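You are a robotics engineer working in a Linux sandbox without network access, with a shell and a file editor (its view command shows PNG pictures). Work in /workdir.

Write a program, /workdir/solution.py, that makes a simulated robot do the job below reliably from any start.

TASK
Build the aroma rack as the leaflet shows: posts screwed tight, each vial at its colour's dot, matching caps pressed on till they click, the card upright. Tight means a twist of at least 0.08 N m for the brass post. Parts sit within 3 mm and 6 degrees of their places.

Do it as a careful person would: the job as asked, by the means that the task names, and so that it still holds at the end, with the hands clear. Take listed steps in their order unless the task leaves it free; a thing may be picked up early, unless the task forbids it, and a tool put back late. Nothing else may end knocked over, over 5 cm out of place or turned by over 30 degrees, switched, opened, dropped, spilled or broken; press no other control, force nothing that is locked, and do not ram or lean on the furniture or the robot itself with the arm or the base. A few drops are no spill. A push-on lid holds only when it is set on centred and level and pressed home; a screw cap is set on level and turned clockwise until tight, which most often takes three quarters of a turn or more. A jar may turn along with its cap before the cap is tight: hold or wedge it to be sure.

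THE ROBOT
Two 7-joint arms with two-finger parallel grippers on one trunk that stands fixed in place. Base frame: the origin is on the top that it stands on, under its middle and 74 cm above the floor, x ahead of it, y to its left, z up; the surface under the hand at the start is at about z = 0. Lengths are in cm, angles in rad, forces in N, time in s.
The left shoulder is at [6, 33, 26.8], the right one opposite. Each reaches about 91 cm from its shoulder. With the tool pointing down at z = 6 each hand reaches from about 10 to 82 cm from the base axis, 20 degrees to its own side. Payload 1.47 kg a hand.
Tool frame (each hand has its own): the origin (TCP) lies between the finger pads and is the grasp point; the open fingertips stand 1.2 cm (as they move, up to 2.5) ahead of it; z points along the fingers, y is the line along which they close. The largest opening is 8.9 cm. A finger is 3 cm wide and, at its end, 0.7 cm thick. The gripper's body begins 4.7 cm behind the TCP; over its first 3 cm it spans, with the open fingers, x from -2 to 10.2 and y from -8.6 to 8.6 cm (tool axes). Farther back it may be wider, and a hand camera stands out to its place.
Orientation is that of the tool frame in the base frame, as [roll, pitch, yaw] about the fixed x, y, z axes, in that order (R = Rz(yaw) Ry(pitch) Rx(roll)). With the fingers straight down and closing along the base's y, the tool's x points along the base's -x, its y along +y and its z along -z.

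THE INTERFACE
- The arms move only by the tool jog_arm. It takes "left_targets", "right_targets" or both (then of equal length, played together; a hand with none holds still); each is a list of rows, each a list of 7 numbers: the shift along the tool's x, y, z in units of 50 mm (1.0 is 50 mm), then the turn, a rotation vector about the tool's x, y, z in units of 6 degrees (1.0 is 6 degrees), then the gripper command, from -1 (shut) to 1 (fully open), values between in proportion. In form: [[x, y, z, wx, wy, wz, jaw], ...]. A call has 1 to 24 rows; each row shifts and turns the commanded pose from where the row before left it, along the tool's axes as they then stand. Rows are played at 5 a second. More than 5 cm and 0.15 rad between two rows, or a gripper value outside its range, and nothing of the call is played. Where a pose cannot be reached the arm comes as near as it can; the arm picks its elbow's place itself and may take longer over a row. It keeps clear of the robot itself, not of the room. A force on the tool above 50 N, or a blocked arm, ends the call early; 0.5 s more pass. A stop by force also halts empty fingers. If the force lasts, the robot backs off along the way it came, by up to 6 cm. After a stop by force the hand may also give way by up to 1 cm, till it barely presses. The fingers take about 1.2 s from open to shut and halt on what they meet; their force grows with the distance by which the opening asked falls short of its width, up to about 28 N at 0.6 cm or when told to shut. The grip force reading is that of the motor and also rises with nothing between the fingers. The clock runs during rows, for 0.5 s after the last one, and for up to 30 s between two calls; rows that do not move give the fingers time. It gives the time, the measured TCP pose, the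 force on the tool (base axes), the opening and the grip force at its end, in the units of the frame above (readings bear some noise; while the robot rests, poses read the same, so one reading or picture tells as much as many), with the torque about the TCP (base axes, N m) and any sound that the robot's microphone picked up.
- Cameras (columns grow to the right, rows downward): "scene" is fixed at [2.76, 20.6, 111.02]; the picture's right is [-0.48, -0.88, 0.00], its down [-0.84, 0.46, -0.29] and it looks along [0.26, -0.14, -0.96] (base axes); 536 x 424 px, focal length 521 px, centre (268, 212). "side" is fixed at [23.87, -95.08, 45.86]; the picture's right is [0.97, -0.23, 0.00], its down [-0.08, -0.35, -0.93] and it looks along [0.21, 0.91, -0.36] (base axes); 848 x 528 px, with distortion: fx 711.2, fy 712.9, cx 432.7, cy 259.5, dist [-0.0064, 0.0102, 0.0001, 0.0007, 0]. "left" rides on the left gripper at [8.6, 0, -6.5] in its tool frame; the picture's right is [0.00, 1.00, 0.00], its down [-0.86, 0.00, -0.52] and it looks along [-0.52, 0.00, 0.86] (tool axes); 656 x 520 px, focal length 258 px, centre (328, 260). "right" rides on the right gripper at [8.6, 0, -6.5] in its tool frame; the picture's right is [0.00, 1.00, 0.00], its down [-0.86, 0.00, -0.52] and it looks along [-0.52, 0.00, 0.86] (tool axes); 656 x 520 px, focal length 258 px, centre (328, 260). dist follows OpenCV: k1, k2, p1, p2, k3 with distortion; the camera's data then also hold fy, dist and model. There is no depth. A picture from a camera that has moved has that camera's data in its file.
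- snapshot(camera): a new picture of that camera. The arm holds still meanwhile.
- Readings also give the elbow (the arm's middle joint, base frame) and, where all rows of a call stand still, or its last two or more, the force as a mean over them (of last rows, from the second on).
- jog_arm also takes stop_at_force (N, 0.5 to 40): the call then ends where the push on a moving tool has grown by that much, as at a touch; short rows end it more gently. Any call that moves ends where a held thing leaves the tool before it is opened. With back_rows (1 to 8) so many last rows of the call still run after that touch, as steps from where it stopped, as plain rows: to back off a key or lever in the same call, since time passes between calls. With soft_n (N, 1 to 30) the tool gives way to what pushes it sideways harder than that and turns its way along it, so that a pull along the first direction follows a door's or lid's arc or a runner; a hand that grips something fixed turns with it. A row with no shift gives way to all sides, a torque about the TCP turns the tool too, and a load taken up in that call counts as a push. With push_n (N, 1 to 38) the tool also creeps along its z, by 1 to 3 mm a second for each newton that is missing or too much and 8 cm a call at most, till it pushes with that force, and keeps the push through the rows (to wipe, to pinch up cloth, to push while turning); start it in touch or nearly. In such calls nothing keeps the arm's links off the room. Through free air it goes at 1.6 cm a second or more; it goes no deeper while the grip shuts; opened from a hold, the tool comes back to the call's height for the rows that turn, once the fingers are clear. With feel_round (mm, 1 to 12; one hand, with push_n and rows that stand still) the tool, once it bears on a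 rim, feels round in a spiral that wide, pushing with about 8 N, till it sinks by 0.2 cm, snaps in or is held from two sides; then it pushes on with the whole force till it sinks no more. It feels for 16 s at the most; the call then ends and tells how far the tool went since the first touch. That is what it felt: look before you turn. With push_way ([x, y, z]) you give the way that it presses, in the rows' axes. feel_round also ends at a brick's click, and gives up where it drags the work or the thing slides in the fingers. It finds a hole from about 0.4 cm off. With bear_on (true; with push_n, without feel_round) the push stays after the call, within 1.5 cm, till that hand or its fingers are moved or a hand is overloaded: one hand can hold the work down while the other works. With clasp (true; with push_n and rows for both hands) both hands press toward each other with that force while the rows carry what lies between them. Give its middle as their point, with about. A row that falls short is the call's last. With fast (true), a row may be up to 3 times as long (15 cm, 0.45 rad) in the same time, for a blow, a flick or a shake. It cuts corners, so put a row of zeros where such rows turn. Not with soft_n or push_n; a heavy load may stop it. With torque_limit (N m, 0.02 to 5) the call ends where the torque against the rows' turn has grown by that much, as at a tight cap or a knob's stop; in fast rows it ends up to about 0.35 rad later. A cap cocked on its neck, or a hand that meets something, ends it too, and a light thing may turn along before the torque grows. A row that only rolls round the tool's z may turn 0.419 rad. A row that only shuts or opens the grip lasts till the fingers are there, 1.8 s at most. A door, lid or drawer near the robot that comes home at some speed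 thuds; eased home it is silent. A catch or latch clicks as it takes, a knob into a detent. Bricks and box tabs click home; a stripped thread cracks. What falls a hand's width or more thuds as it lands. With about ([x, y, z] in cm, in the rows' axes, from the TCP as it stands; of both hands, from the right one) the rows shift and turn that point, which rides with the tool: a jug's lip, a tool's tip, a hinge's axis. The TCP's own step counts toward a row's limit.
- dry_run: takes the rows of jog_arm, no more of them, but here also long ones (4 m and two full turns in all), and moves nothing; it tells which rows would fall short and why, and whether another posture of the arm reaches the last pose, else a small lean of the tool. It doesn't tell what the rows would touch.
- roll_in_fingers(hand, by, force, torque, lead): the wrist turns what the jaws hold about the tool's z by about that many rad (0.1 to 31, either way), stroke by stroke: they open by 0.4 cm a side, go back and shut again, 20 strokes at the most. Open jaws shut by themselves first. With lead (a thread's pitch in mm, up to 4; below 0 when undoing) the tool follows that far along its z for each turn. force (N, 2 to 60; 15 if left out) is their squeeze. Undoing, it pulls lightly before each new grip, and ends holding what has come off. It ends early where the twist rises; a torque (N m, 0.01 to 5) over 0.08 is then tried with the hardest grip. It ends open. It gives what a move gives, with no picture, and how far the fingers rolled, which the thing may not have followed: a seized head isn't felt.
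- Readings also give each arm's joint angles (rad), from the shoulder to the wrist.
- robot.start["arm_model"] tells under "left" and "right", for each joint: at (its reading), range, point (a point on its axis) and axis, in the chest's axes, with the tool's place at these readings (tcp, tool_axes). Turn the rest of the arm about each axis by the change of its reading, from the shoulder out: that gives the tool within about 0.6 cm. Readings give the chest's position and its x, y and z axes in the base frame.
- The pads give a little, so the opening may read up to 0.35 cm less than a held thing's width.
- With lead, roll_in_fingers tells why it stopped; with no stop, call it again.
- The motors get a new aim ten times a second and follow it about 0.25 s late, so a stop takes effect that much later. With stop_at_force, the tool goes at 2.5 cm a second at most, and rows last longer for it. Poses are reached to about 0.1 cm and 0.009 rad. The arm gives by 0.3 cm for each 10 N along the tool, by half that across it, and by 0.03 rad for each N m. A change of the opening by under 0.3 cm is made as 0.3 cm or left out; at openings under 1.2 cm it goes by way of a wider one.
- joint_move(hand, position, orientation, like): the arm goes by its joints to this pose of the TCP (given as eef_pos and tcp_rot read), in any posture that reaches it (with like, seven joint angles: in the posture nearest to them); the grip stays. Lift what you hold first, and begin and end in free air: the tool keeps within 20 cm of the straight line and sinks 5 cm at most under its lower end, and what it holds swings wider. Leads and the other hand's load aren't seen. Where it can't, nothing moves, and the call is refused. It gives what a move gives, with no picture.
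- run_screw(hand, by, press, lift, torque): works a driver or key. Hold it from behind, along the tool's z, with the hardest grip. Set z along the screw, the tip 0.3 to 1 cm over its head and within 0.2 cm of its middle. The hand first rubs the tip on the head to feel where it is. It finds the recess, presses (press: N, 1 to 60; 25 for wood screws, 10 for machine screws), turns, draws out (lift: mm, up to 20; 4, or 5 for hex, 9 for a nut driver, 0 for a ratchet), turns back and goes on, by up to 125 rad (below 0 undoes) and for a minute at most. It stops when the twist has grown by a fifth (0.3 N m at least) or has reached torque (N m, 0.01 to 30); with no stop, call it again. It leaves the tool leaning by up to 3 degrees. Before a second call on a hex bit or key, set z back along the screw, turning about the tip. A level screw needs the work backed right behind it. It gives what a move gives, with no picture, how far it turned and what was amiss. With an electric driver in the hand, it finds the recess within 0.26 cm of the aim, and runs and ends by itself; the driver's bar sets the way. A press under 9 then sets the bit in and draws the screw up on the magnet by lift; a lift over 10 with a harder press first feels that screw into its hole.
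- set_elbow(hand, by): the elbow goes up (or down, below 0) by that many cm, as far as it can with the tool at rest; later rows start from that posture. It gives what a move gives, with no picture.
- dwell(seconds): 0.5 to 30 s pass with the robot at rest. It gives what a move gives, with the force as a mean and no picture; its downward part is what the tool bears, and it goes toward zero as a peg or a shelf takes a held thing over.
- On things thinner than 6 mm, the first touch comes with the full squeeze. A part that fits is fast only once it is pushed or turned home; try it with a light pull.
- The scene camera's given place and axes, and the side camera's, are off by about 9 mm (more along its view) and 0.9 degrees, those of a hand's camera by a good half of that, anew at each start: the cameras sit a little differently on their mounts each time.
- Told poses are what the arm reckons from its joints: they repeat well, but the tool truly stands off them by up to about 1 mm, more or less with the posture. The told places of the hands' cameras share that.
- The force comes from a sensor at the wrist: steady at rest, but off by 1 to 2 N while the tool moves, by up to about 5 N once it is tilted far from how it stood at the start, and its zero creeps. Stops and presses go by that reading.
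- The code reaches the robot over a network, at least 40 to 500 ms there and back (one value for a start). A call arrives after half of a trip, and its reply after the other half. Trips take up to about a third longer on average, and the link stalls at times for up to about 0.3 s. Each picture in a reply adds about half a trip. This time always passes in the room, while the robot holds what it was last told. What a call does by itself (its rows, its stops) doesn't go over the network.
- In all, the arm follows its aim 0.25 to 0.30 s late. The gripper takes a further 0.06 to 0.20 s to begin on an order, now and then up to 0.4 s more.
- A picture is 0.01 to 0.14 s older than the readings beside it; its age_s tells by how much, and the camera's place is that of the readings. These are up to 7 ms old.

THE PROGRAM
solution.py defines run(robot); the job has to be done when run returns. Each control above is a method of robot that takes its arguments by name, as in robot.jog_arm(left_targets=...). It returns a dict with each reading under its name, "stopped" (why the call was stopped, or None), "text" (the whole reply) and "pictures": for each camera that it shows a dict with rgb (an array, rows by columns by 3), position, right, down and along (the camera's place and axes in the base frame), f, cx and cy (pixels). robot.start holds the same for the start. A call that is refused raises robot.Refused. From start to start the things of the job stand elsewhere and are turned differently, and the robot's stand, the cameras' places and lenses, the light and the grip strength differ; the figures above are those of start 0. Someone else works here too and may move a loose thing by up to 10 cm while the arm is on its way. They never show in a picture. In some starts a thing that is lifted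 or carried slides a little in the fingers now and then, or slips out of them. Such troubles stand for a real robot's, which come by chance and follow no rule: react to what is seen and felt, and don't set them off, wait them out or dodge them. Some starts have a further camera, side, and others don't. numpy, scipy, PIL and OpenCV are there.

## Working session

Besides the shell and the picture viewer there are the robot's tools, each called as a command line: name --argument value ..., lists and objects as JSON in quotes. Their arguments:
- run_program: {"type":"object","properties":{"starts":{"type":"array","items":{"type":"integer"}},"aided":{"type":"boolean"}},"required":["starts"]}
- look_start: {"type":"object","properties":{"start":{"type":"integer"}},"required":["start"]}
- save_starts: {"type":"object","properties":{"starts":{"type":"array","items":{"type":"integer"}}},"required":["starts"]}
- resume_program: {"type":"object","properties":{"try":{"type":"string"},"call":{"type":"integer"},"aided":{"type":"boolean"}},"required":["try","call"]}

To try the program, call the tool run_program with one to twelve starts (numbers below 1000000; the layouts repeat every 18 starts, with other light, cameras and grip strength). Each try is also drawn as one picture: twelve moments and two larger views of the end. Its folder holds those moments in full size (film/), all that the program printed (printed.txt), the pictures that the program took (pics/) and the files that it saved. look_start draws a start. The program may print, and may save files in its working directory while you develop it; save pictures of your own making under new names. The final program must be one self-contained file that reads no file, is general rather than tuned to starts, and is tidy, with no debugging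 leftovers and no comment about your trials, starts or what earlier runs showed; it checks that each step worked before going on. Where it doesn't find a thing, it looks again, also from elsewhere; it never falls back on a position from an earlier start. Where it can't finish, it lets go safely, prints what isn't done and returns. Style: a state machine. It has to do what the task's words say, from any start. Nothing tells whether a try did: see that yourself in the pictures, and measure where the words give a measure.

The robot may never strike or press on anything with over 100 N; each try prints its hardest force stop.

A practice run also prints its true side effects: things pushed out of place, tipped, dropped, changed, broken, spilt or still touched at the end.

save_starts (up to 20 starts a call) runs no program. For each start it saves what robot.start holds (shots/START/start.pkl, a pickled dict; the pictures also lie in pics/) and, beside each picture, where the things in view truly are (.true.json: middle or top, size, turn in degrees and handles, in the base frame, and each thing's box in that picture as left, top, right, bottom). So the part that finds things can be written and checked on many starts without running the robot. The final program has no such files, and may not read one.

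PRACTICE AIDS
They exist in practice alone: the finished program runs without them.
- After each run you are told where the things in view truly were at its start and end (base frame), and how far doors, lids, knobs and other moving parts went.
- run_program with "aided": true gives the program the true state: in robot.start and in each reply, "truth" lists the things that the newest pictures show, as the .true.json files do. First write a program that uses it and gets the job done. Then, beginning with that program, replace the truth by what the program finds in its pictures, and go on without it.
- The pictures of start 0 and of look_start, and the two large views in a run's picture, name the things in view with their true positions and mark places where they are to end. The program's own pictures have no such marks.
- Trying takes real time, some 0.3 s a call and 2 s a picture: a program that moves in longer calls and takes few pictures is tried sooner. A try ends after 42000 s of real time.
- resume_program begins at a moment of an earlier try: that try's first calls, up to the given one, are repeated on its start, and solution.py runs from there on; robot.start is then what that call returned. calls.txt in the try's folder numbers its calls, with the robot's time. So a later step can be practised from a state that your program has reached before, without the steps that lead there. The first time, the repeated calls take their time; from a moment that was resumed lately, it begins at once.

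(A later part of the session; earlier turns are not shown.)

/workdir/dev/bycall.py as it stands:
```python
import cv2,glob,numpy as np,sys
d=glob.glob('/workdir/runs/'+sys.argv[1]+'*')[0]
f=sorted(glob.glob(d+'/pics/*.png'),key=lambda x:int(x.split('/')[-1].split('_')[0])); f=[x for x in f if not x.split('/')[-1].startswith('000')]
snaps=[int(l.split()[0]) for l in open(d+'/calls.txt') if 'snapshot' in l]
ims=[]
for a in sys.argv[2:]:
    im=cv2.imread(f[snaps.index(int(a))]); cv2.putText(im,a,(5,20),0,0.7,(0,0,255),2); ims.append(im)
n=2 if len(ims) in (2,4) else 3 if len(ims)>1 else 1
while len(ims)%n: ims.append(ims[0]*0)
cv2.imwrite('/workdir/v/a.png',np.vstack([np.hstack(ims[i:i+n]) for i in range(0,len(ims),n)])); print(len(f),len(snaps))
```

```bash
cd /workdir && cat src/j_hands.py src/k_fit.py
```

```text
# ---------------------------------------------------------------------------------------------
# Taking and setting down
# ---------------------------------------------------------------------------------------------

TOUCH = 5.0
# Fingers that shut from wider than this swing forward so far that they would ram the ground if they missed.
WIDE_GRIP = 5.0
# How far a held part may have moved: as the fingers shut, while they hold it, and once it has slid.
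# The axes are those of the finger pads, with z downward.
SHUT_DOUBT = np.array([0.03, 0.03, 0.003, 0.003, 0.003, 0.003])
HELD_DOUBT = np.array([0.003, 0.003, 0.05, 0.001, 0.003, 0.001])
SLID_DOUBT = np.array([0.02, 0.003, 0.15, 0.001, 0.02, 0.001])
SLIDES = [(slide, 0) for slide in (0.35, 0.8, 1.3, 1.9)]
SWINGS = [(0.2, swing * DEG) for swing in symmetric(2, 5, 9, 14, 20)]
# How each part may slide down and swing between the pads; a cap may also creep up, and the card is gauged by touch.
MISHAPS = {"base": SLIDES + SWINGS, "rail": SLIDES + SWINGS, "post": SLIDES, "vial": SLIDES,
           "cap": SLIDES + [(-0.5, 0)]}
# The offsets, along and across the pads, at which a part that has caught on a rim is lowered again; a card that
# is held by its edges only has to find the line of its slot.
FEELERS = [np.zeros(3)] + [radius * level((first + angle) * DEG) for radius, first in
                           ((0.1, 0), (0.2, 0), (0.2, 45), (0.3, 0)) for angle in (0, 180, 90, 270)]
EDGE_FEELERS = [0.065 * step * EX for step in symmetric(*range(8))]
HOLDER_DEPTHS = {"post": RING_HEIGHT, "vial": CUP_HEIGHT, "card": CARD_STAND[2]}


class Hands:
    """Takes a part, carries it and sets it down, looking and feeling at each step."""

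    def __init__(self, body, eyes):
        self.body, self.eyes, self.world = body, eyes, eyes.world
        self.grips = GripPlanner(body.planner)
        self.part = self.carry = self.hand = self.origin = self.width = self.score = None

    @property
    def is_holding(self):
        return self.hand is not None and self.body.load[self.hand] is not None

    @property
    def is_by_edges(self):
        return self.part.kind == "card" and self.carry.grip.width == CARD[0]

    def matched(self, frame, like):
        """The part's pose, turned about its own symmetry to be nearest to the other pose."""
        if self.part.kind in PAINTED:
            return pose(frame[:3, 3], align(like[:3, 2], frame[:3, 2]) @ like[:3, :3])
        return min(frame @ symmetries(self.part.kind), key=lambda option: gap(option, like)[1])

    def tool_for(self, frame):
        return frame @ inverse(self.body.load[self.hand][1])

    def held_pose(self):
        return self.body.tool(self.hand) @ self.body.load[self.hand][1]

    def height_over(self, frame):
        return self.held_pose()[2, 3] - frame[2, 3]

    def approach(self, part, carry):
        """Brings the open fingers down around the part, having looked again where it is."""
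        body, eyes, hand, grip, way = self.body, self.eyes, carry.hand, carry.grip, carry.pick
        self.part, self.carry, self.hand = part, carry, hand
        cramped = body.planner.arm_gap(hand, way.posture[None], OPEN)[0] < 0
        body.reach(hand, shifted(way.tool, way.rise * EZ), way.posture, grip.opening if cramped else OPEN)
        views = [eyes.snap(hand)]
        eyes.review(views, [part])
        if not eyes.confirm(part, views, SURE / 2 if part.kind in PAINTED else SURE):
            raise Lost(part, "is not at its place")
        tool = self.matched(part.pose, way.frame) @ grip.tool
        if self.grips.squeeze(part, tool[None], grip, 0.04)[0] == np.inf:
            raise Trouble(f"the {part.name} needs another grip")
        body.jaw[hand] = grip.opening
        body.go(hand, shifted(tool, way.rise * EZ), speed=6, settle=5)
        body.retreat[hand] = body.aim[hand]
        if not body.move(hand, tool, stop_at_force=TOUCH):
            note("touched", body.tool(hand)[:3, 3] - tool[:3, 3], sound(body))
            if not body.reading["stopped"] or gap(body.tool(hand), tool)[0] > 0.25:
                raise Lost(part, "could not be reached")
            body.go(hand, shifted(body.aim[hand], 0.08 * EZ))
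        close = [eyes.snap(hand)]
        if eyes.in_view(part, close) > 0.25:
            if eyes.refit(part, close)[0] < SURE / 3 or not eyes.confirm(part, views + close, SURE / 2):
                raise Lost(part, "has left its place")
        self.origin = self.matched(part.pose, way.frame)
        aside = (self.origin @ grip.tool - body.tool(hand))[:3, 3] * (1, 1, 0)
        if length(aside) > 0.05:
            body.go(hand, shifted(body.aim[hand], aside), stop_at_force=TOUCH)
        if self.is_by_edges:
            room = np.min(body.planner.hand_gaps(body.aim[hand][None], grip.width, [part]))
            body.move(hand, shifted(body.aim[hand], -np.clip(room, 0.15, 0.7) * EZ), speed=1, stop_at_force=TOUCH)
        body.heard = []

    def lift(self):
        """Shuts the fingers on the part and raises it clear of the things around."""
        body, part, hand, grip = self.body, self.part, self.hand, self.carry.grip
        self.width = body.set_jaw(hand, grip.width - 1.1 if grip.width > WIDE_GRIP else 0.0)
        note("grip", self.width, body.reading[hand + "_grip_force"], body.force(hand))
        if not -min(0.45, grip.width / 2) < self.width - grip.width < 0.25:
            raise Lost(part, "is not between the fingers")
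        body.load[hand], self.score = (part, inverse(body.tool(hand)) @ self.origin), 0.0
        self.check_load(SHUT_DOUBT)
        body.go(hand, shifted(body.aim[hand], 2.5 * EZ), speed=4, settle=0)
        body.back_off(hand)
        self.check_load()

    def feel_load(self):
        if self.body.opening(self.hand) < self.width - min(0.4, self.width / 2):
            self.part.last, self.part.pose = middle_of(self.part, self.held_pose()), None
            self.body.load[self.hand] = None
            raise Lost(self.part, "has slipped out of the fingers")

    def check_load(self, doubt=HELD_DOUBT):
        """Makes sure that the part is still held, and finds how it sits in the fingers; gives the view."""
        self.feel_load()
        part, in_hand = self.body.load[self.hand]
        view, hiders = self.eyes.snap(self.hand), self.world.things([part])
        across = view.tool[:3, 1]
        along = unit(np.cross(EZ, across))
        pinch = pose(apply(view.tool, 1.5 * EZ), np.column_stack([along, across, np.cross(along, across)]))

        def fitted(slide, swing, leeway):
            start = pinch @ pose(slide * EZ, turn(swing * EY)) @ inverse(pinch) @ view.tool @ in_hand
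            frame = fit(OUTLINES[part.kind], start, [view], leeway, NEAR, pinch, hiders)
            return merit(part, frame, [view], hiders), frame

        score, frame = fitted(0, 0, doubt)
        if score < min(0.55, self.score - 0.1) and part.kind in MISHAPS:
            best = max((fitted(*mishap, SLID_DOUBT) for mishap in MISHAPS[part.kind]), key=lambda option: option[0])
            score, frame = best if best[0] > score + 0.18 else (score, frame)
        found = inverse(view.tool) @ frame
        note("in hand", score, found[:3, 3] - in_hand[:3, 3],
             turn_vector(found[:3, :3] @ in_hand[:3, :3].T) / DEG, self.body.opening(self.hand), part=part, frame=frame)
        self.body.load[self.hand], part.pose, self.score = (part, found), frame, score
        return view

    def bring(self, way):
        """Carries the part to the top of the way down and gives a view from there."""
        body, hand = self.body, self.hand
        body.reach(hand, shifted(way.tool, way.rise * EZ), way.posture)
        body.rest()
        body.retreat[hand] = body.aim[hand]
        return self.check_load()

    def lower(self, frame, entry, home):
        """Lowers the part from over a rim that is entry above the pose until it bears less than home above it."""
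        body, hand = self.body, self.hand
        across = unit(body.tool(hand)[:3, 1] * (1, 1, 0))
        feelers = EDGE_FEELERS if self.is_by_edges else FEELERS
        for x, y, _ in feelers if entry else feelers[:1]:
            goal = shifted(self.tool_for(frame), x * np.cross(EZ, across) + y * across)
            for height, speed in ((entry + 0.5, 3), (-0.9, 1.5)):
                unhindered = body.move(hand, shifted(goal, height * EZ), speed=speed, stop_at_force=TOUCH)
                self.feel_load()
            if unhindered:
                raise Trouble(f"the {self.part.name} finds nothing to rest on")
            note("lowered", (round(float(x), 2), round(float(y), 2)), body.tool(hand)[:3, 3] - goal[:3, 3], body.force(hand), sound(body))
            if self.height_over(frame) > home:
                self.check_load()
            if self.height_over(frame) < home:
                return
            body.go(hand, shifted(body.aim[hand], max(0.3, entry + 0.6 - self.height_over(frame)) * EZ), speed=3)
        raise Trouble(f"the {self.part.name} does not go down to its place")

    def gauge(self, frame):
        """Feels how far down the part hangs by setting it on flat ground, where it has the given pose."""
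        body, hand = self.body, self.hand
        above = shifted(self.tool_for(frame), self.height_over(frame) * EZ)
        if body.move(hand, above, shifted(self.tool_for(frame), -1.0 * EZ), stop_at_force=TOUCH):
            self.feel_load()
            raise Trouble(f"the {self.part.name} does not touch down")
        note("gauged", self.height_over(frame), sound(body))
        body.load[hand] = self.part, inverse(body.tool(hand)) @ shifted(self.held_pose(), -self.height_over(frame) * EZ)

    def release(self, frame):
        self.body.set_jaw(self.hand, self.carry.grip.opening)
        self.body.load[self.hand] = None
        self.body.take_aim(self.hand)
        self.world.place(self.part, frame)

    def set_down(self, way, frame, entry=0.0):
        """Carries the held part to a free place, lowers it until it bears and lets go."""
        hand, part = self.hand, self.part
        self.eyes.review([self.bring(way)], [part])
        self.lower(frame, entry, 0.8)
        self.release(frame)
        self.body.back_off(hand)
        if not self.eyes.confirm(part, [self.eyes.snap(hand)]):
            raise Lost(part, "did not stay where it was set")

    def put_back(self):
        """Sets the held part down where it was taken from."""
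        self.feel_load()
        entry = 0.0 if is_lying(self.origin) else HOLDER_DEPTHS.get(self.part.kind, 0.0)
        self.set_down(self.carry.pick, self.origin, entry)

    def put_aside(self):
        """Lowers the held part where the hand is until it bears on something, and lets go."""
        body, hand = self.body, self.hand
        if body.retreat[hand] is None:
            body.retreat[hand] = body.aim[hand]
        body.move(hand, shifted(body.aim[hand], -self.held_pose()[2, 3] * EZ), stop_at_force=TOUCH)
        self.release(self.held_pose())
        self.part.doubted = True

    def poise(self, part, stroke, aside=0.0):
        """Brings the shut fingertips over the start of a stroke and looks whether the part is still there."""
        body, hand, way = self.body, stroke.hand, stroke.pick
        self.part, self.carry, self.hand = part, stroke, hand
        body.reach(hand, shifted(way.tool, way.rise * EZ + aside), way.posture, 0.0)
        if not self.eyes.confirm(part, [self.eyes.snap(hand)], SURE / 2) or gap(part.pose, way.frame)[0] > 0.6:
            raise Lost(part, "is not at its place")
        body.retreat[hand] = body.aim[hand]

    def roll(self, part, stroke):
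        """Lays the shut fingertips lightly on a round part and draws them back, so that it rolls along."""
        body, hand, start = self.body, stroke.hand, stroke.pick.tool
        way, inward = unit((stroke.place.frame - stroke.pick.frame)[:3, 3]), start[:3, 2]
        self.poise(part, stroke, STEP_BACK * way)
        part.doubted = True
        body.go(hand, shifted(start, -0.6 * inward), stop_at_force=TOUCH)
        if body.move(hand, shifted(start, 0.4 * inward), speed=0.4, stop_at_force=TOUCH / 2):
            raise Lost(part, "is not under the fingertips")
        note("laid on", (body.tool(hand) - start)[:3, 3] @ inward, body.force(hand), sound(body))
        pressed = shifted(body.aim[hand], 0.3 * inward)
        end = shifted(pressed, (stroke.place.tool - start)[:3, 3])
        body.move(hand, pressed, pressed, end, shifted(end, 2.0 * (way + EZ)), speed=5)
        part.pose = stroke.place.frame
        body.back_off(hand)

    def push(self, part, stroke):
        """Slides the part along with the shut fingertips; it has to be looked at afresh afterward.

        The card's edge is so low that the fingertips first have to feel where the ground is.
        """
        body, hand, way = self.body, stroke.hand, stroke.pick
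        self.poise(part, stroke)
        if not body.move(hand, way.tool, stop_at_force=TOUCH) and gap(body.tool(hand), way.tool)[0] > 0.25:
            raise Lost(part, "could not be reached")
        if part.kind == "card" and body.planner.hand_gaps(way.tool[None], 0.0)[0][0] < 0.35:
            body.move(hand, shifted(body.aim[hand], -0.7 * EZ), speed=1, stop_at_force=TOUCH / 2)
            note("ground", (body.tool(hand) - way.tool)[:3, 3], body.force(hand), sound(body))
            body.go(hand, shifted(body.aim[hand], 0.1 * EZ), speed=1)
        shift = (stroke.place.tool - way.tool)[:3, 3]
        body.move(hand, shifted(body.aim[hand], shift), speed=2, stop_at_force=TOUCH)
        share = (body.tool(hand) - way.tool)[:3, 3] @ shift / (shift @ shift)
        note("pushed", share, (body.tool(hand) - way.tool)[:3, 3], body.force(hand), sound(body))
        part.pose, part.doubted = between(way.frame, stroke.place.frame, share), True
        body.go(hand, shifted(body.aim[hand], -0.1 * share * shift), speed=4)
        body.back_off(hand)

    def withdraw(self):
        """Opens an empty hand that is down among the things and lifts it clear."""
        if self.hand is not None and self.body.retreat[self.hand] is not None:
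            self.body.set_jaw(self.hand, self.carry.grip.opening)
            self.body.back_off(self.hand)


# ---------------------------------------------------------------------------------------------
# Fitting parts to the rack
# ---------------------------------------------------------------------------------------------

# How far above its seat a part first meets the rack, and how far above it may come to rest.
ENTRY = {"post": STUD_HEIGHT, "rail": POST_LENGTH - POST_SHOULDER, "vial": POCKET_DEPTH + POST_SHOULDER + RAIL[2],
         "cap": 1.3, "card": HOLDER[2]}
HOME = {"post": 0.62, "rail": 0.25, "vial": 0.3, "cap": 0.45, "card": 0.7}
ON_POINT, UPRIGHT = 0.96, 1.4 * DEG
CANT, GUIDING = 12 * DEG, 15.0
TIGHT, THREAD, PRESSES = 0.12, 1.0, (24, 33, 40)


class Fitter:
    """Lowers a held part into its seat on the rack and fastens it there."""

    def __init__(self, hands):
        self.hands, self.body, self.eyes, self.world = hands, hands.body, hands.eyes, hands.world

    def sight(self, seat, view):
        """Where the view shows the seat to be; a cap's seat goes with its vial, which has some play."""
        world, eyes, part = self.world, self.eyes, self.hands.part
        least = 0.3 if part is world.rail else 0.12
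        if eyes.in_view(world.base, [view]) > least and not eyes.confirm(world.base, [view], SURE / 2):
            raise Lost(world.base, "is not at its place")
        frame = world.base.pose @ seat
        if part.kind == "cap":
            vial = world.vials[COLOURS.index(part.colour)]
            score, found = eyes.refit(vial, [view])
            if score < SURE / 4:
                vial.unseat()
                raise Lost(vial, "is no longer in its seat")
            aside = (apply(found, STOPPER[1] * EZ) - frame[:3, 3]) * (1, 1, 0)
            note("vial top", score, aside, part=vial, frame=found)
            frame = shifted(frame, aside) if score > SURE and length(aside) < 0.35 else frame
        return self.hands.matched(frame, self.hands.carry.place.frame)

    def peer(self):
        """A view of the base past the held rail, which hides it from straight above."""
        hand, across = self.hands.hand, self.world.base.pose[:3, 1]
        self.body.move(hand, shifted(self.body.aim[hand], math.copysign(8.0, across[0]) * across), stop_at_force=TOUCH)
        return self.hands.check_load()

    def insert(self, seat):
        """Lowers the held part into the seat, having looked where that is from afar and from close by."""
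        hands, kind = self.hands, self.hands.part.kind
        view = hands.bring(hands.carry.place)
        frame = self.sight(seat, self.peer() if kind == "rail" else view)
        over = ENTRY[kind] + (2.0 if kind == "cap" else 0.9)
        if kind == "card":
            hands.gauge(shifted(frame, -2.0 * self.world.base.pose[:3, 1]))
            self.body.go(hands.hand, shifted(self.body.aim[hands.hand], over * EZ), speed=4)
        self.body.go(hands.hand, shifted(hands.tool_for(frame), over * EZ), stop_at_force=TOUCH)
        frame = self.sight(seat, hands.check_load())
        if kind == "post":
            hands.lower(frame, ENTRY[kind], ON_POINT)
            if self.coax(frame):
                return
            self.body.go(hands.hand, shifted(self.body.aim[hands.hand], 0.9 * EZ), speed=3, stop_at_force=TOUCH)
            frame = self.sight(seat, hands.check_load())
        if hands.is_by_edges:
            self.sidle(frame)
        else:
            hands.lower(frame, ENTRY[kind], HOME[kind])

    def sidle(self, frame):
        """Enters a card that is held by its edges corner first, slides it to the slot's end and rights it there."""
        body, hands, hand = self.body, self.hands, self.hands.hand
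        along, across = self.world.base.pose[:3, :2].T
        corner = frame[:3, 3] + CARD[0] / 2 * along
        hands.lower(shifted(swung(frame, corner, CANT * across), -0.7 * along), ENTRY["card"], HOME["card"])
        body.go(hand, shifted(body.aim[hand], 0.6 * EZ), speed=2)
        body.move(hand, shifted(body.aim[hand], 1.2 * along), speed=0.8, stop_at_force=TOUCH)
        note("sidled", (hands.held_pose() - swung(frame, corner, CANT * across))[:3, 3] @ self.world.base.pose[:3, :3], body.force(hand), sound(body))
        body.go(hand, shifted(body.aim[hand], -0.08 * along), speed=1)
        upright = swung(body.aim[hand], corner + ENTRY["card"] * EZ, -CANT * across)
        if body.move(hand, upright, speed=2, stop_at_force=GUIDING):
            note("righted", (hands.held_pose() - frame)[:3, 3] @ self.world.base.pose[:3, :3], body.force(hand))
            body.move(hand, shifted(upright, -1.2 * EZ), speed=1, stop_at_force=TOUCH)
        note("sunk", (hands.held_pose() - frame)[:3, 3] @ self.world.base.pose[:3, :3], body.force(hand), sound(body))
        hands.feel_load()
        if hands.height_over(frame) > HOME["card"]:
            raise Trouble("the card does not go down to its place")

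    def coax(self, frame):
        """Works a post that has caught on the point of its stud down onto it; tells whether it went."""
        body, hands, hand = self.body, self.hands, self.hands.hand
        rolls = [0.08] * 5 + [-0.08] * 10 + [0.08] * 5
        wiggle = [body.row(hand, np.eye(4), flat_pose(0, 0, 0, roll)) for roll in rolls], dict(push_n=7, soft_n=2)
        spiral = body.still_rows(hand, 4), dict(push_n=9, feel_round=2)
        for rows, options in (wiggle, spiral, wiggle, spiral):
            if hands.height_over(frame) < HOME["post"]:
                break
            body.call("jog_arm", **{hand + "_targets": rows}, **options)
            body.take_aim(hand)
            hands.feel_load()
            note("coax", list(options), hands.height_over(frame), body.force(hand), sound(body))
        return hands.height_over(frame) < HOME["post"]

    def screw(self, seat):
        """Turns the post down its stud; tells whether it came to bear the torque."""
        body, hand = self.body, self.hands.hand
        wrist, tight = body.posture(hand)[6], False
        self.world.place(self.hands.part, self.world.base.pose @ seat)
        body.load[hand] = None
        for _ in range(4):
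            reply = body.call("roll_in_fingers", hand=hand, by=20.0, force=15, torque=TIGHT, lead=THREAD)
            note("roll", sound(body), self.body.tool(hand)[:3, 3] - body.aim[hand][:3, 3])
            tight = "torque" in (reply["stopped"] or "")
            if tight:
                break
        body.take_aim(hand)
        self.hands.release(self.world.base.pose @ seat)
        back = (wrist - body.posture(hand)[6]) * body.planner.arms[hand].wrist_sense
        body.go(hand, *[body.aim[hand] @ flat_pose(0, 0, 0, back * step / 4) for step in (1, 2, 3, 4)])
        return tight

    def press(self):
        """Lets go of the cap on its vial and presses it with the shut fingertips; tells whether it clicked."""
        body, hands, hand = self.body, self.hands, self.hands.hand
        cap = hands.held_pose() if hands.is_holding else hands.part.pose
        hands.release(cap)
        top = pose(apply(cap, (CAP_HEIGHT + reach_of_tips(0.0)) * EZ), body.aim[hand][:3, :3])
        body.go(hand, shifted(body.aim[hand], (CAP_HEIGHT + 0.6) * EZ), speed=4, settle=0)
        body.set_jaw(hand, 0.0)
        body.go(hand, shifted(top, 0.5 * EZ), speed=4)
        for force in PRESSES:
            if self.has_clicked():
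                break
            body.move(hand, shifted(top, -1.8 * EZ), speed=1.0, stop_at_force=force)
            note("press", force, body.tool(hand)[:3, 3] - top[:3, 3], body.force(hand), sound(body))
        return self.has_clicked()

    def has_clicked(self):
        return any(word in sound for sound in self.body.heard for word in ("snap", "click"))

    def steady(self, seat):
        """Lets go of the card in its slot and rights it between the barely open fingers while it leans."""
        body, hands, hand = self.body, self.hands, self.hands.hand
        frame = hands.matched(self.world.base.pose @ seat, hands.carry.place.frame)
        if not hands.is_holding:
            body.go(hand, frame @ hands.carry.grip.tool, speed=2, stop_at_force=TOUCH)
        hands.release(frame)
        for attempt in range(9):
            body.rest()
            lean = self.lean(seat, [self.eyes.snap(hand)])
            if abs(lean) < UPRIGHT:
                return
            if attempt:
                body.go(hand, shifted(body.aim[hand], math.copysign(0.06, lean) * self.world.base.pose[:3, 1]), speed=1)
            body.set_jaw(hand, CARD[1] + 0.06)
            note("guided", body.opening(hand))
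            body.rest(1.0)
            body.set_jaw(hand, hands.carry.grip.opening)

    def lean(self, seat, views):
        """By what angle about its lower edge the card leans in the slot."""
        slot = self.world.base.pose @ seat
        _, frame = fit_card_in_slot(slot, views, self.world.things([self.world.card]), across=0.03)
        note("lean", turn_vector(slot[:3, :3].T @ frame[:3, :3])[0] / DEG, part=self.world.card, frame=frame)
        return turn_vector(slot[:3, :3].T @ frame[:3, :3])[0]

    def is_seated(self, part, seat, views):
        """Whether the views bear out that the part is in its seat; the pale card shows less well than the rest."""
        frame, hiders = self.world.base.pose @ seat, self.world.things([part])
        outline, doubt = OUTLINES[part.kind], doubt_of(0.03, 0.2, 0.004, 0.003)
        fits = [fit(outline, shifted(frame, rise * EZ), views, doubt, hiders=hiders) for rise in (0.0, 0.5, 1.0)]
        score = max(merit(part, found, views, hiders) - 0.08 * (found[2, 3] - frame[2, 3]) for found in fits)
        note("seated", part.name, score, part=part, frame=frame)
        return score > (SURE / 2 if part.kind == "card" else SURE)
```

```bash
cd /workdir && python dev/bycall.py 060_start516 216 220 223 225 228 208 && tail -5 runs/060_start516/calls.txt && cat runs/060_start516/pics/266_left.json | head -c 900
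```

```text
66 66
256 647.2 s joint_move
257 648.4 s joint_move
258 649.6 s joint_move
259 652.9 s joint_move
260 654.7 s joint_move
{"position": [41.13, -21.73, 16.09], "right": [-0.9419, -0.3358, 0.0022], "down": [-0.2868, 0.808, 0.5146], "along": [-0.1747, 0.484, -0.8575], "f": 258.1, "cx": 328.0, "cy": 260.0, "age_s": 0.088}
```

View /workdir/v/a.png

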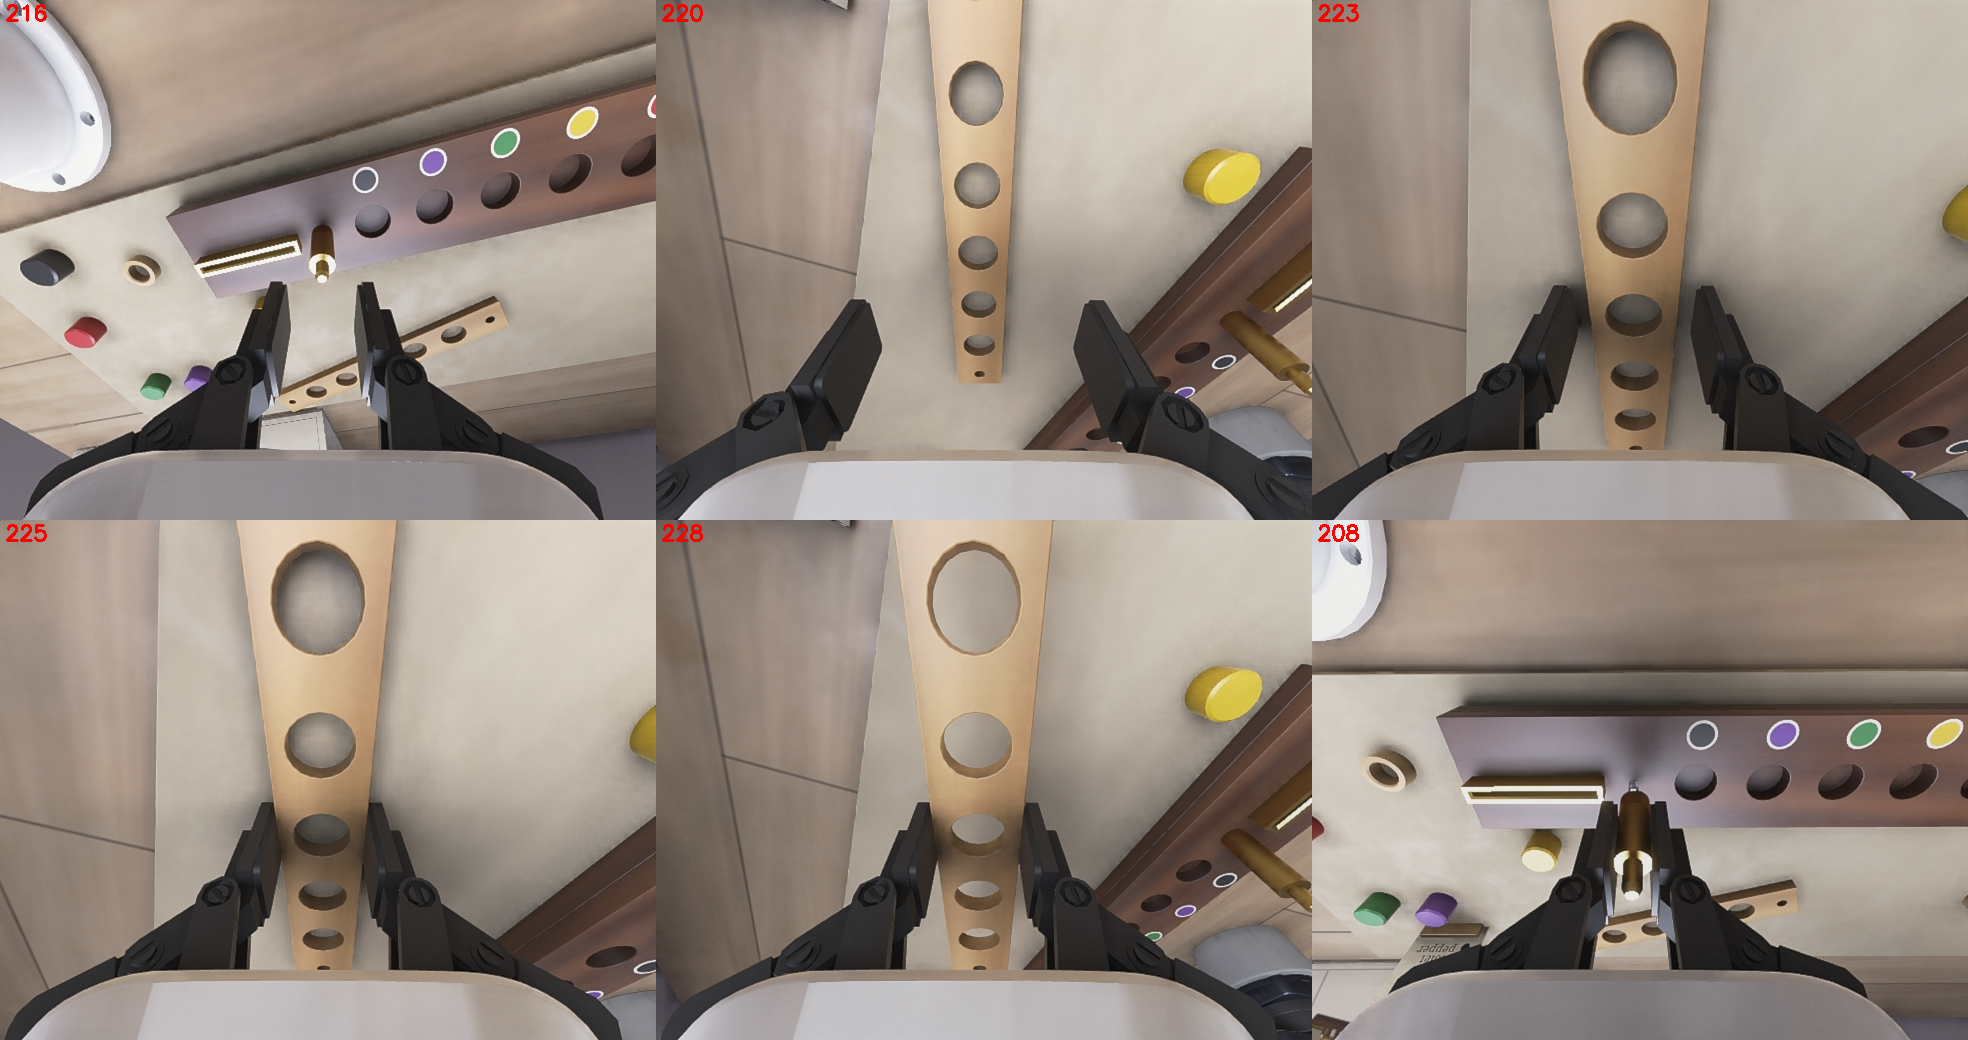

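```bash
cd /workdir && cat > dev/probe.py <<'EOF'
def run(robot):
    print(robot.start["text"][:3000])
    print("STOPPED", robot.start.get("stopped"))
    for cam in ("left", "scene", "side"):
        try:
            robot.snapshot(camera=cam)
        except robot.Refused as r:
            print(r)
EOF
cp dev/probe.py solution.py
```

```text
(no output)
```

resume_program --try "060_start516" --call 229

```text
start 516: the program ran to its end; ended at 614 s after 3 calls; force stops 0; side effects: none; picture: runs/061_start516/film.png
truly, at the start (base frame, cm): aroma rack base middle [19.5, -6.9, 2.6], turned -90.0 degrees; holed rail middle [38.2, -13.7, 1.4], turned 110.0 degrees; cherry vial middle [27.3, 18.1, 5.8], turned -90.0 degrees; lemon vial middle [24.3, 25.1, 5.8], turned -90.0 degrees; mint vial middle [34.3, 18.2, 5.8], turned -90.0 degrees; violet vial middle [17.3, 25.1, 5.8], turned -90.0 degrees; pepper vial middle [31.3, 25.1, 5.8], turned -90.0 degrees; key card middle [39.4, -34.8, 5.4], turned -90.0 degrees; brass post middle [9.8, 13.9, 0.8], turned 61.0 degrees; brass post middle [19.2, -35.0, 1.7], turned -34.0 degrees; red vial cap middle [24.8, -41.5, 1.8], turned -176.0 degrees; yellow vial cap middle [27.1, -23.0, 1.8], turned -81.0 degrees; green vial cap middle [34.7, -40.1, 1.8], turned -2.0 degrees; purple vial cap middle [34.8, -34.5, 1.8], turned 9.0 degrees; black vial cap middle [17.4, -38.9, 1.8], turned -90.0 degrees; beige work board middle [29.8, -6.9, 1.6], turned -90.0 degrees
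truly, at the end (base frame, cm): aroma rack base middle [19.4, -6.8, 2.6], turned -90.0 degrees; holed rail middle [22.2, -3.2, 5.8], turned 78.0 degrees; cherry vial middle [27.3, 18.1, 5.8], turned -90.0 degrees; lemon vial middle [24.3, 25.1, 5.8], turned -90.0 degrees; mint vial middle [34.3, 18.2, 5.8], turned -90.0 degrees; violet vial middle [17.3, 25.1, 5.8], turned -90.0 degrees; pepper vial middle [31.3, 25.1, 5.8], turned -90.0 degrees; key card middle [39.4, -34.8, 5.4], turned -90.0 degrees; brass post middle [19.7, -15.4, 5.9], turned 144.0 degrees; brass post middle [19.8, 9.8, 5.9], turned 142.0 degrees; red vial cap middle [24.8, -41.5, 1.8], turned -176.0 degrees; yellow vial cap middle [27.1, -23.0, 1.8], turned -81.0 degrees; green vial cap middle [34.7, -40.1, 1.8], turned -2.0 degrees; purple vial cap middle [34.8, -34.5, 1.8], turned 9.0 degrees; black vial cap middle [17.4, -38.9, 1.8], turned -90.0 degrees; beige work board middle [29.8, -6.9, 1.6], turned -90.0 degrees
t: 612.6
left_eef_pos: [19.79, -2.82, 15.97]
left_tcp_rot: [-3.136, -0.002, -1.576]
left_contact_force: [0.1, -0.3, -0.7]
left_ft_torque: [0.03, 0.01, 0.0]
left_gripper_width: 1.95
left_grip_force: 1.1
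left_joint angles: [1.161, -0.197, 0.044, 2.461, 0.005, 0.873, -0.375]
left_elbow: [5.61, 33.5, 56.6]
right_eef_pos: [49.19, -27.73, 74.31]
right_tcp_rot: [2.866, -0.749, 0.091]
right_contact_force: [0.4, 2.1, 1.3]
right_ft_torque: [-0.17, 0.18, -0.24]
right_gripper_width: 8.85
right_grip_force: 0.1
right_joint angles: [1.658, 0.185, -1.714, 0.717, -0.04, 1.691, 0.012]
right_elbow: [10.8, -27.92, 55.7]
chest position: [0.01, -0.0, 26.81]
chest axes: [[1.0, 0.0, 0.0], [0.0, 1.0, 0.0], [0.0, 0.0, 1.0]]
stopped (left hand): the held thing left the tool; the commanded pose is now the measured one
STOPPED stopped (left hand): the held thing left the tool; the commanded pose is now the measured one
```

```bash
cd /workdir && cp data/final_060.py solution.py; ls runs | tail -2; ls runs/061*/pics
```

```text
060_start536
061_start516
268_left.json
268_left.png
269_scene.json
269_scene.png
270_side.json
270_side.png
```

```bash
cd /workdir && cp dev/probe.py solution.py
```

```text
(no output)
```

resume_program --try "060_start516" --call 232

```text
start 516: the program ran to its end; ended at 618 s after 3 calls; force stops 0; side effects: aroma rail is still touched; picture: runs/062_start516/film.png
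truly, at the start (base frame, cm): aroma rack base middle [19.5, -6.9, 2.6], turned -90.0 degrees; holed rail middle [38.2, -13.7, 1.4], turned 110.0 degrees; cherry vial middle [27.3, 18.1, 5.8], turned -90.0 degrees; lemon vial middle [24.3, 25.1, 5.8], turned -90.0 degrees; mint vial middle [34.3, 18.2, 5.8], turned -90.0 degrees; violet vial middle [17.3, 25.1, 5.8], turned -90.0 degrees; pepper vial middle [31.3, 25.1, 5.8], turned -90.0 degrees; key card middle [39.4, -34.8, 5.4], turned -90.0 degrees; brass post middle [9.8, 13.9, 0.8], turned 61.0 degrees; brass post middle [19.2, -35.0, 1.7], turned -34.0 degrees; red vial cap middle [24.8, -41.5, 1.8], turned -176.0 degrees; yellow vial cap middle [27.1, -23.0, 1.8], turned -81.0 degrees; green vial cap middle [34.7, -40.1, 1.8], turned -2.0 degrees; purple vial cap middle [34.8, -34.5, 1.8], turned 9.0 degrees; black vial cap middle [17.4, -38.9, 1.8], turned -90.0 degrees; beige work board middle [29.8, -6.9, 1.6], turned -90.0 degrees
truly, at the end (base frame, cm): aroma rack base middle [19.4, -6.8, 2.6], turned -90.0 degrees; holed rail middle [19.7, -2.7, 8.6], turned 90.0 degrees; cherry vial middle [27.3, 18.1, 5.8], turned -90.0 degrees; lemon vial middle [24.3, 25.1, 5.8], turned -90.0 degrees; mint vial middle [34.3, 18.1, 5.8], turned -90.0 degrees; violet vial middle [17.3, 25.1, 5.8], turned -90.0 degrees; pepper vial middle [31.3, 25.1, 5.8], turned -90.0 degrees; key card middle [39.4, -34.8, 5.4], turned -90.0 degrees; brass post middle [19.7, -15.4, 5.9], turned 144.0 degrees; brass post middle [19.8, 9.8, 5.9], turned 142.0 degrees; red vial cap middle [24.8, -41.5, 1.8], turned -176.0 degrees; yellow vial cap middle [27.1, -23.0, 1.8], turned -81.0 degrees; green vial cap middle [34.7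, -40.2, 1.8], turned -2.0 degrees; purple vial cap middle [34.8, -34.6, 1.8], turned 9.0 degrees; black vial cap middle [17.4, -38.9, 1.8], turned -90.0 degrees; beige work board middle [29.8, -6.9, 1.6], turned -90.0 degrees
t: 616.3
left_eef_pos: [19.65, -2.55, 11.03]
left_tcp_rot: [-3.138, -0.007, -1.567]
left_contact_force: [-2.5, 4.4, 20.3]
left_ft_torque: [0.22, 0.1, 0.04]
left_gripper_width: 4.0
left_grip_force: 27.3
left_joint angles: [1.152, -0.108, 0.052, 2.538, 0.009, 0.705, -0.37]
left_elbow: [6.61, 31.0, 56.5]
right_eef_pos: [49.18, -27.74, 74.31]
right_tcp_rot: [2.866, -0.749, 0.091]
right_contact_force: [0.5, 2.0, 1.3]
right_ft_torque: [-0.17, 0.21, -0.23]
right_gripper_width: 8.85
right_grip_force: 0.1
right_joint angles: [1.658, 0.185, -1.712, 0.717, -0.04, 1.691, 0.012]
right_elbow: [10.8, -27.92, 55.7]
chest position: [0.01, -0.0, 26.81]
chest axes: [[1.0, 0.0, 0.0001], [0.0, 1.0, 0.0], [-0.0001, 0.0, 1.0]]
STOPPED None
```

```bash
cd /workdir && cp data/final_060.py solution.py; python - <<'EOF'
import cv2,glob,numpy as np
ims=[]
for r in ('061','062'):
    row=[cv2.resize(cv2.imread(f),(660,500)) for f in sorted(glob.glob(f'/workdir/runs/{r}_*/pics/*.png'))][-3:]
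    ims.append(np.hstack(row))
cv2.imwrite('/workdir/v/a.png',np.vstack(ims))
EOF
```

```text
(no output)
```

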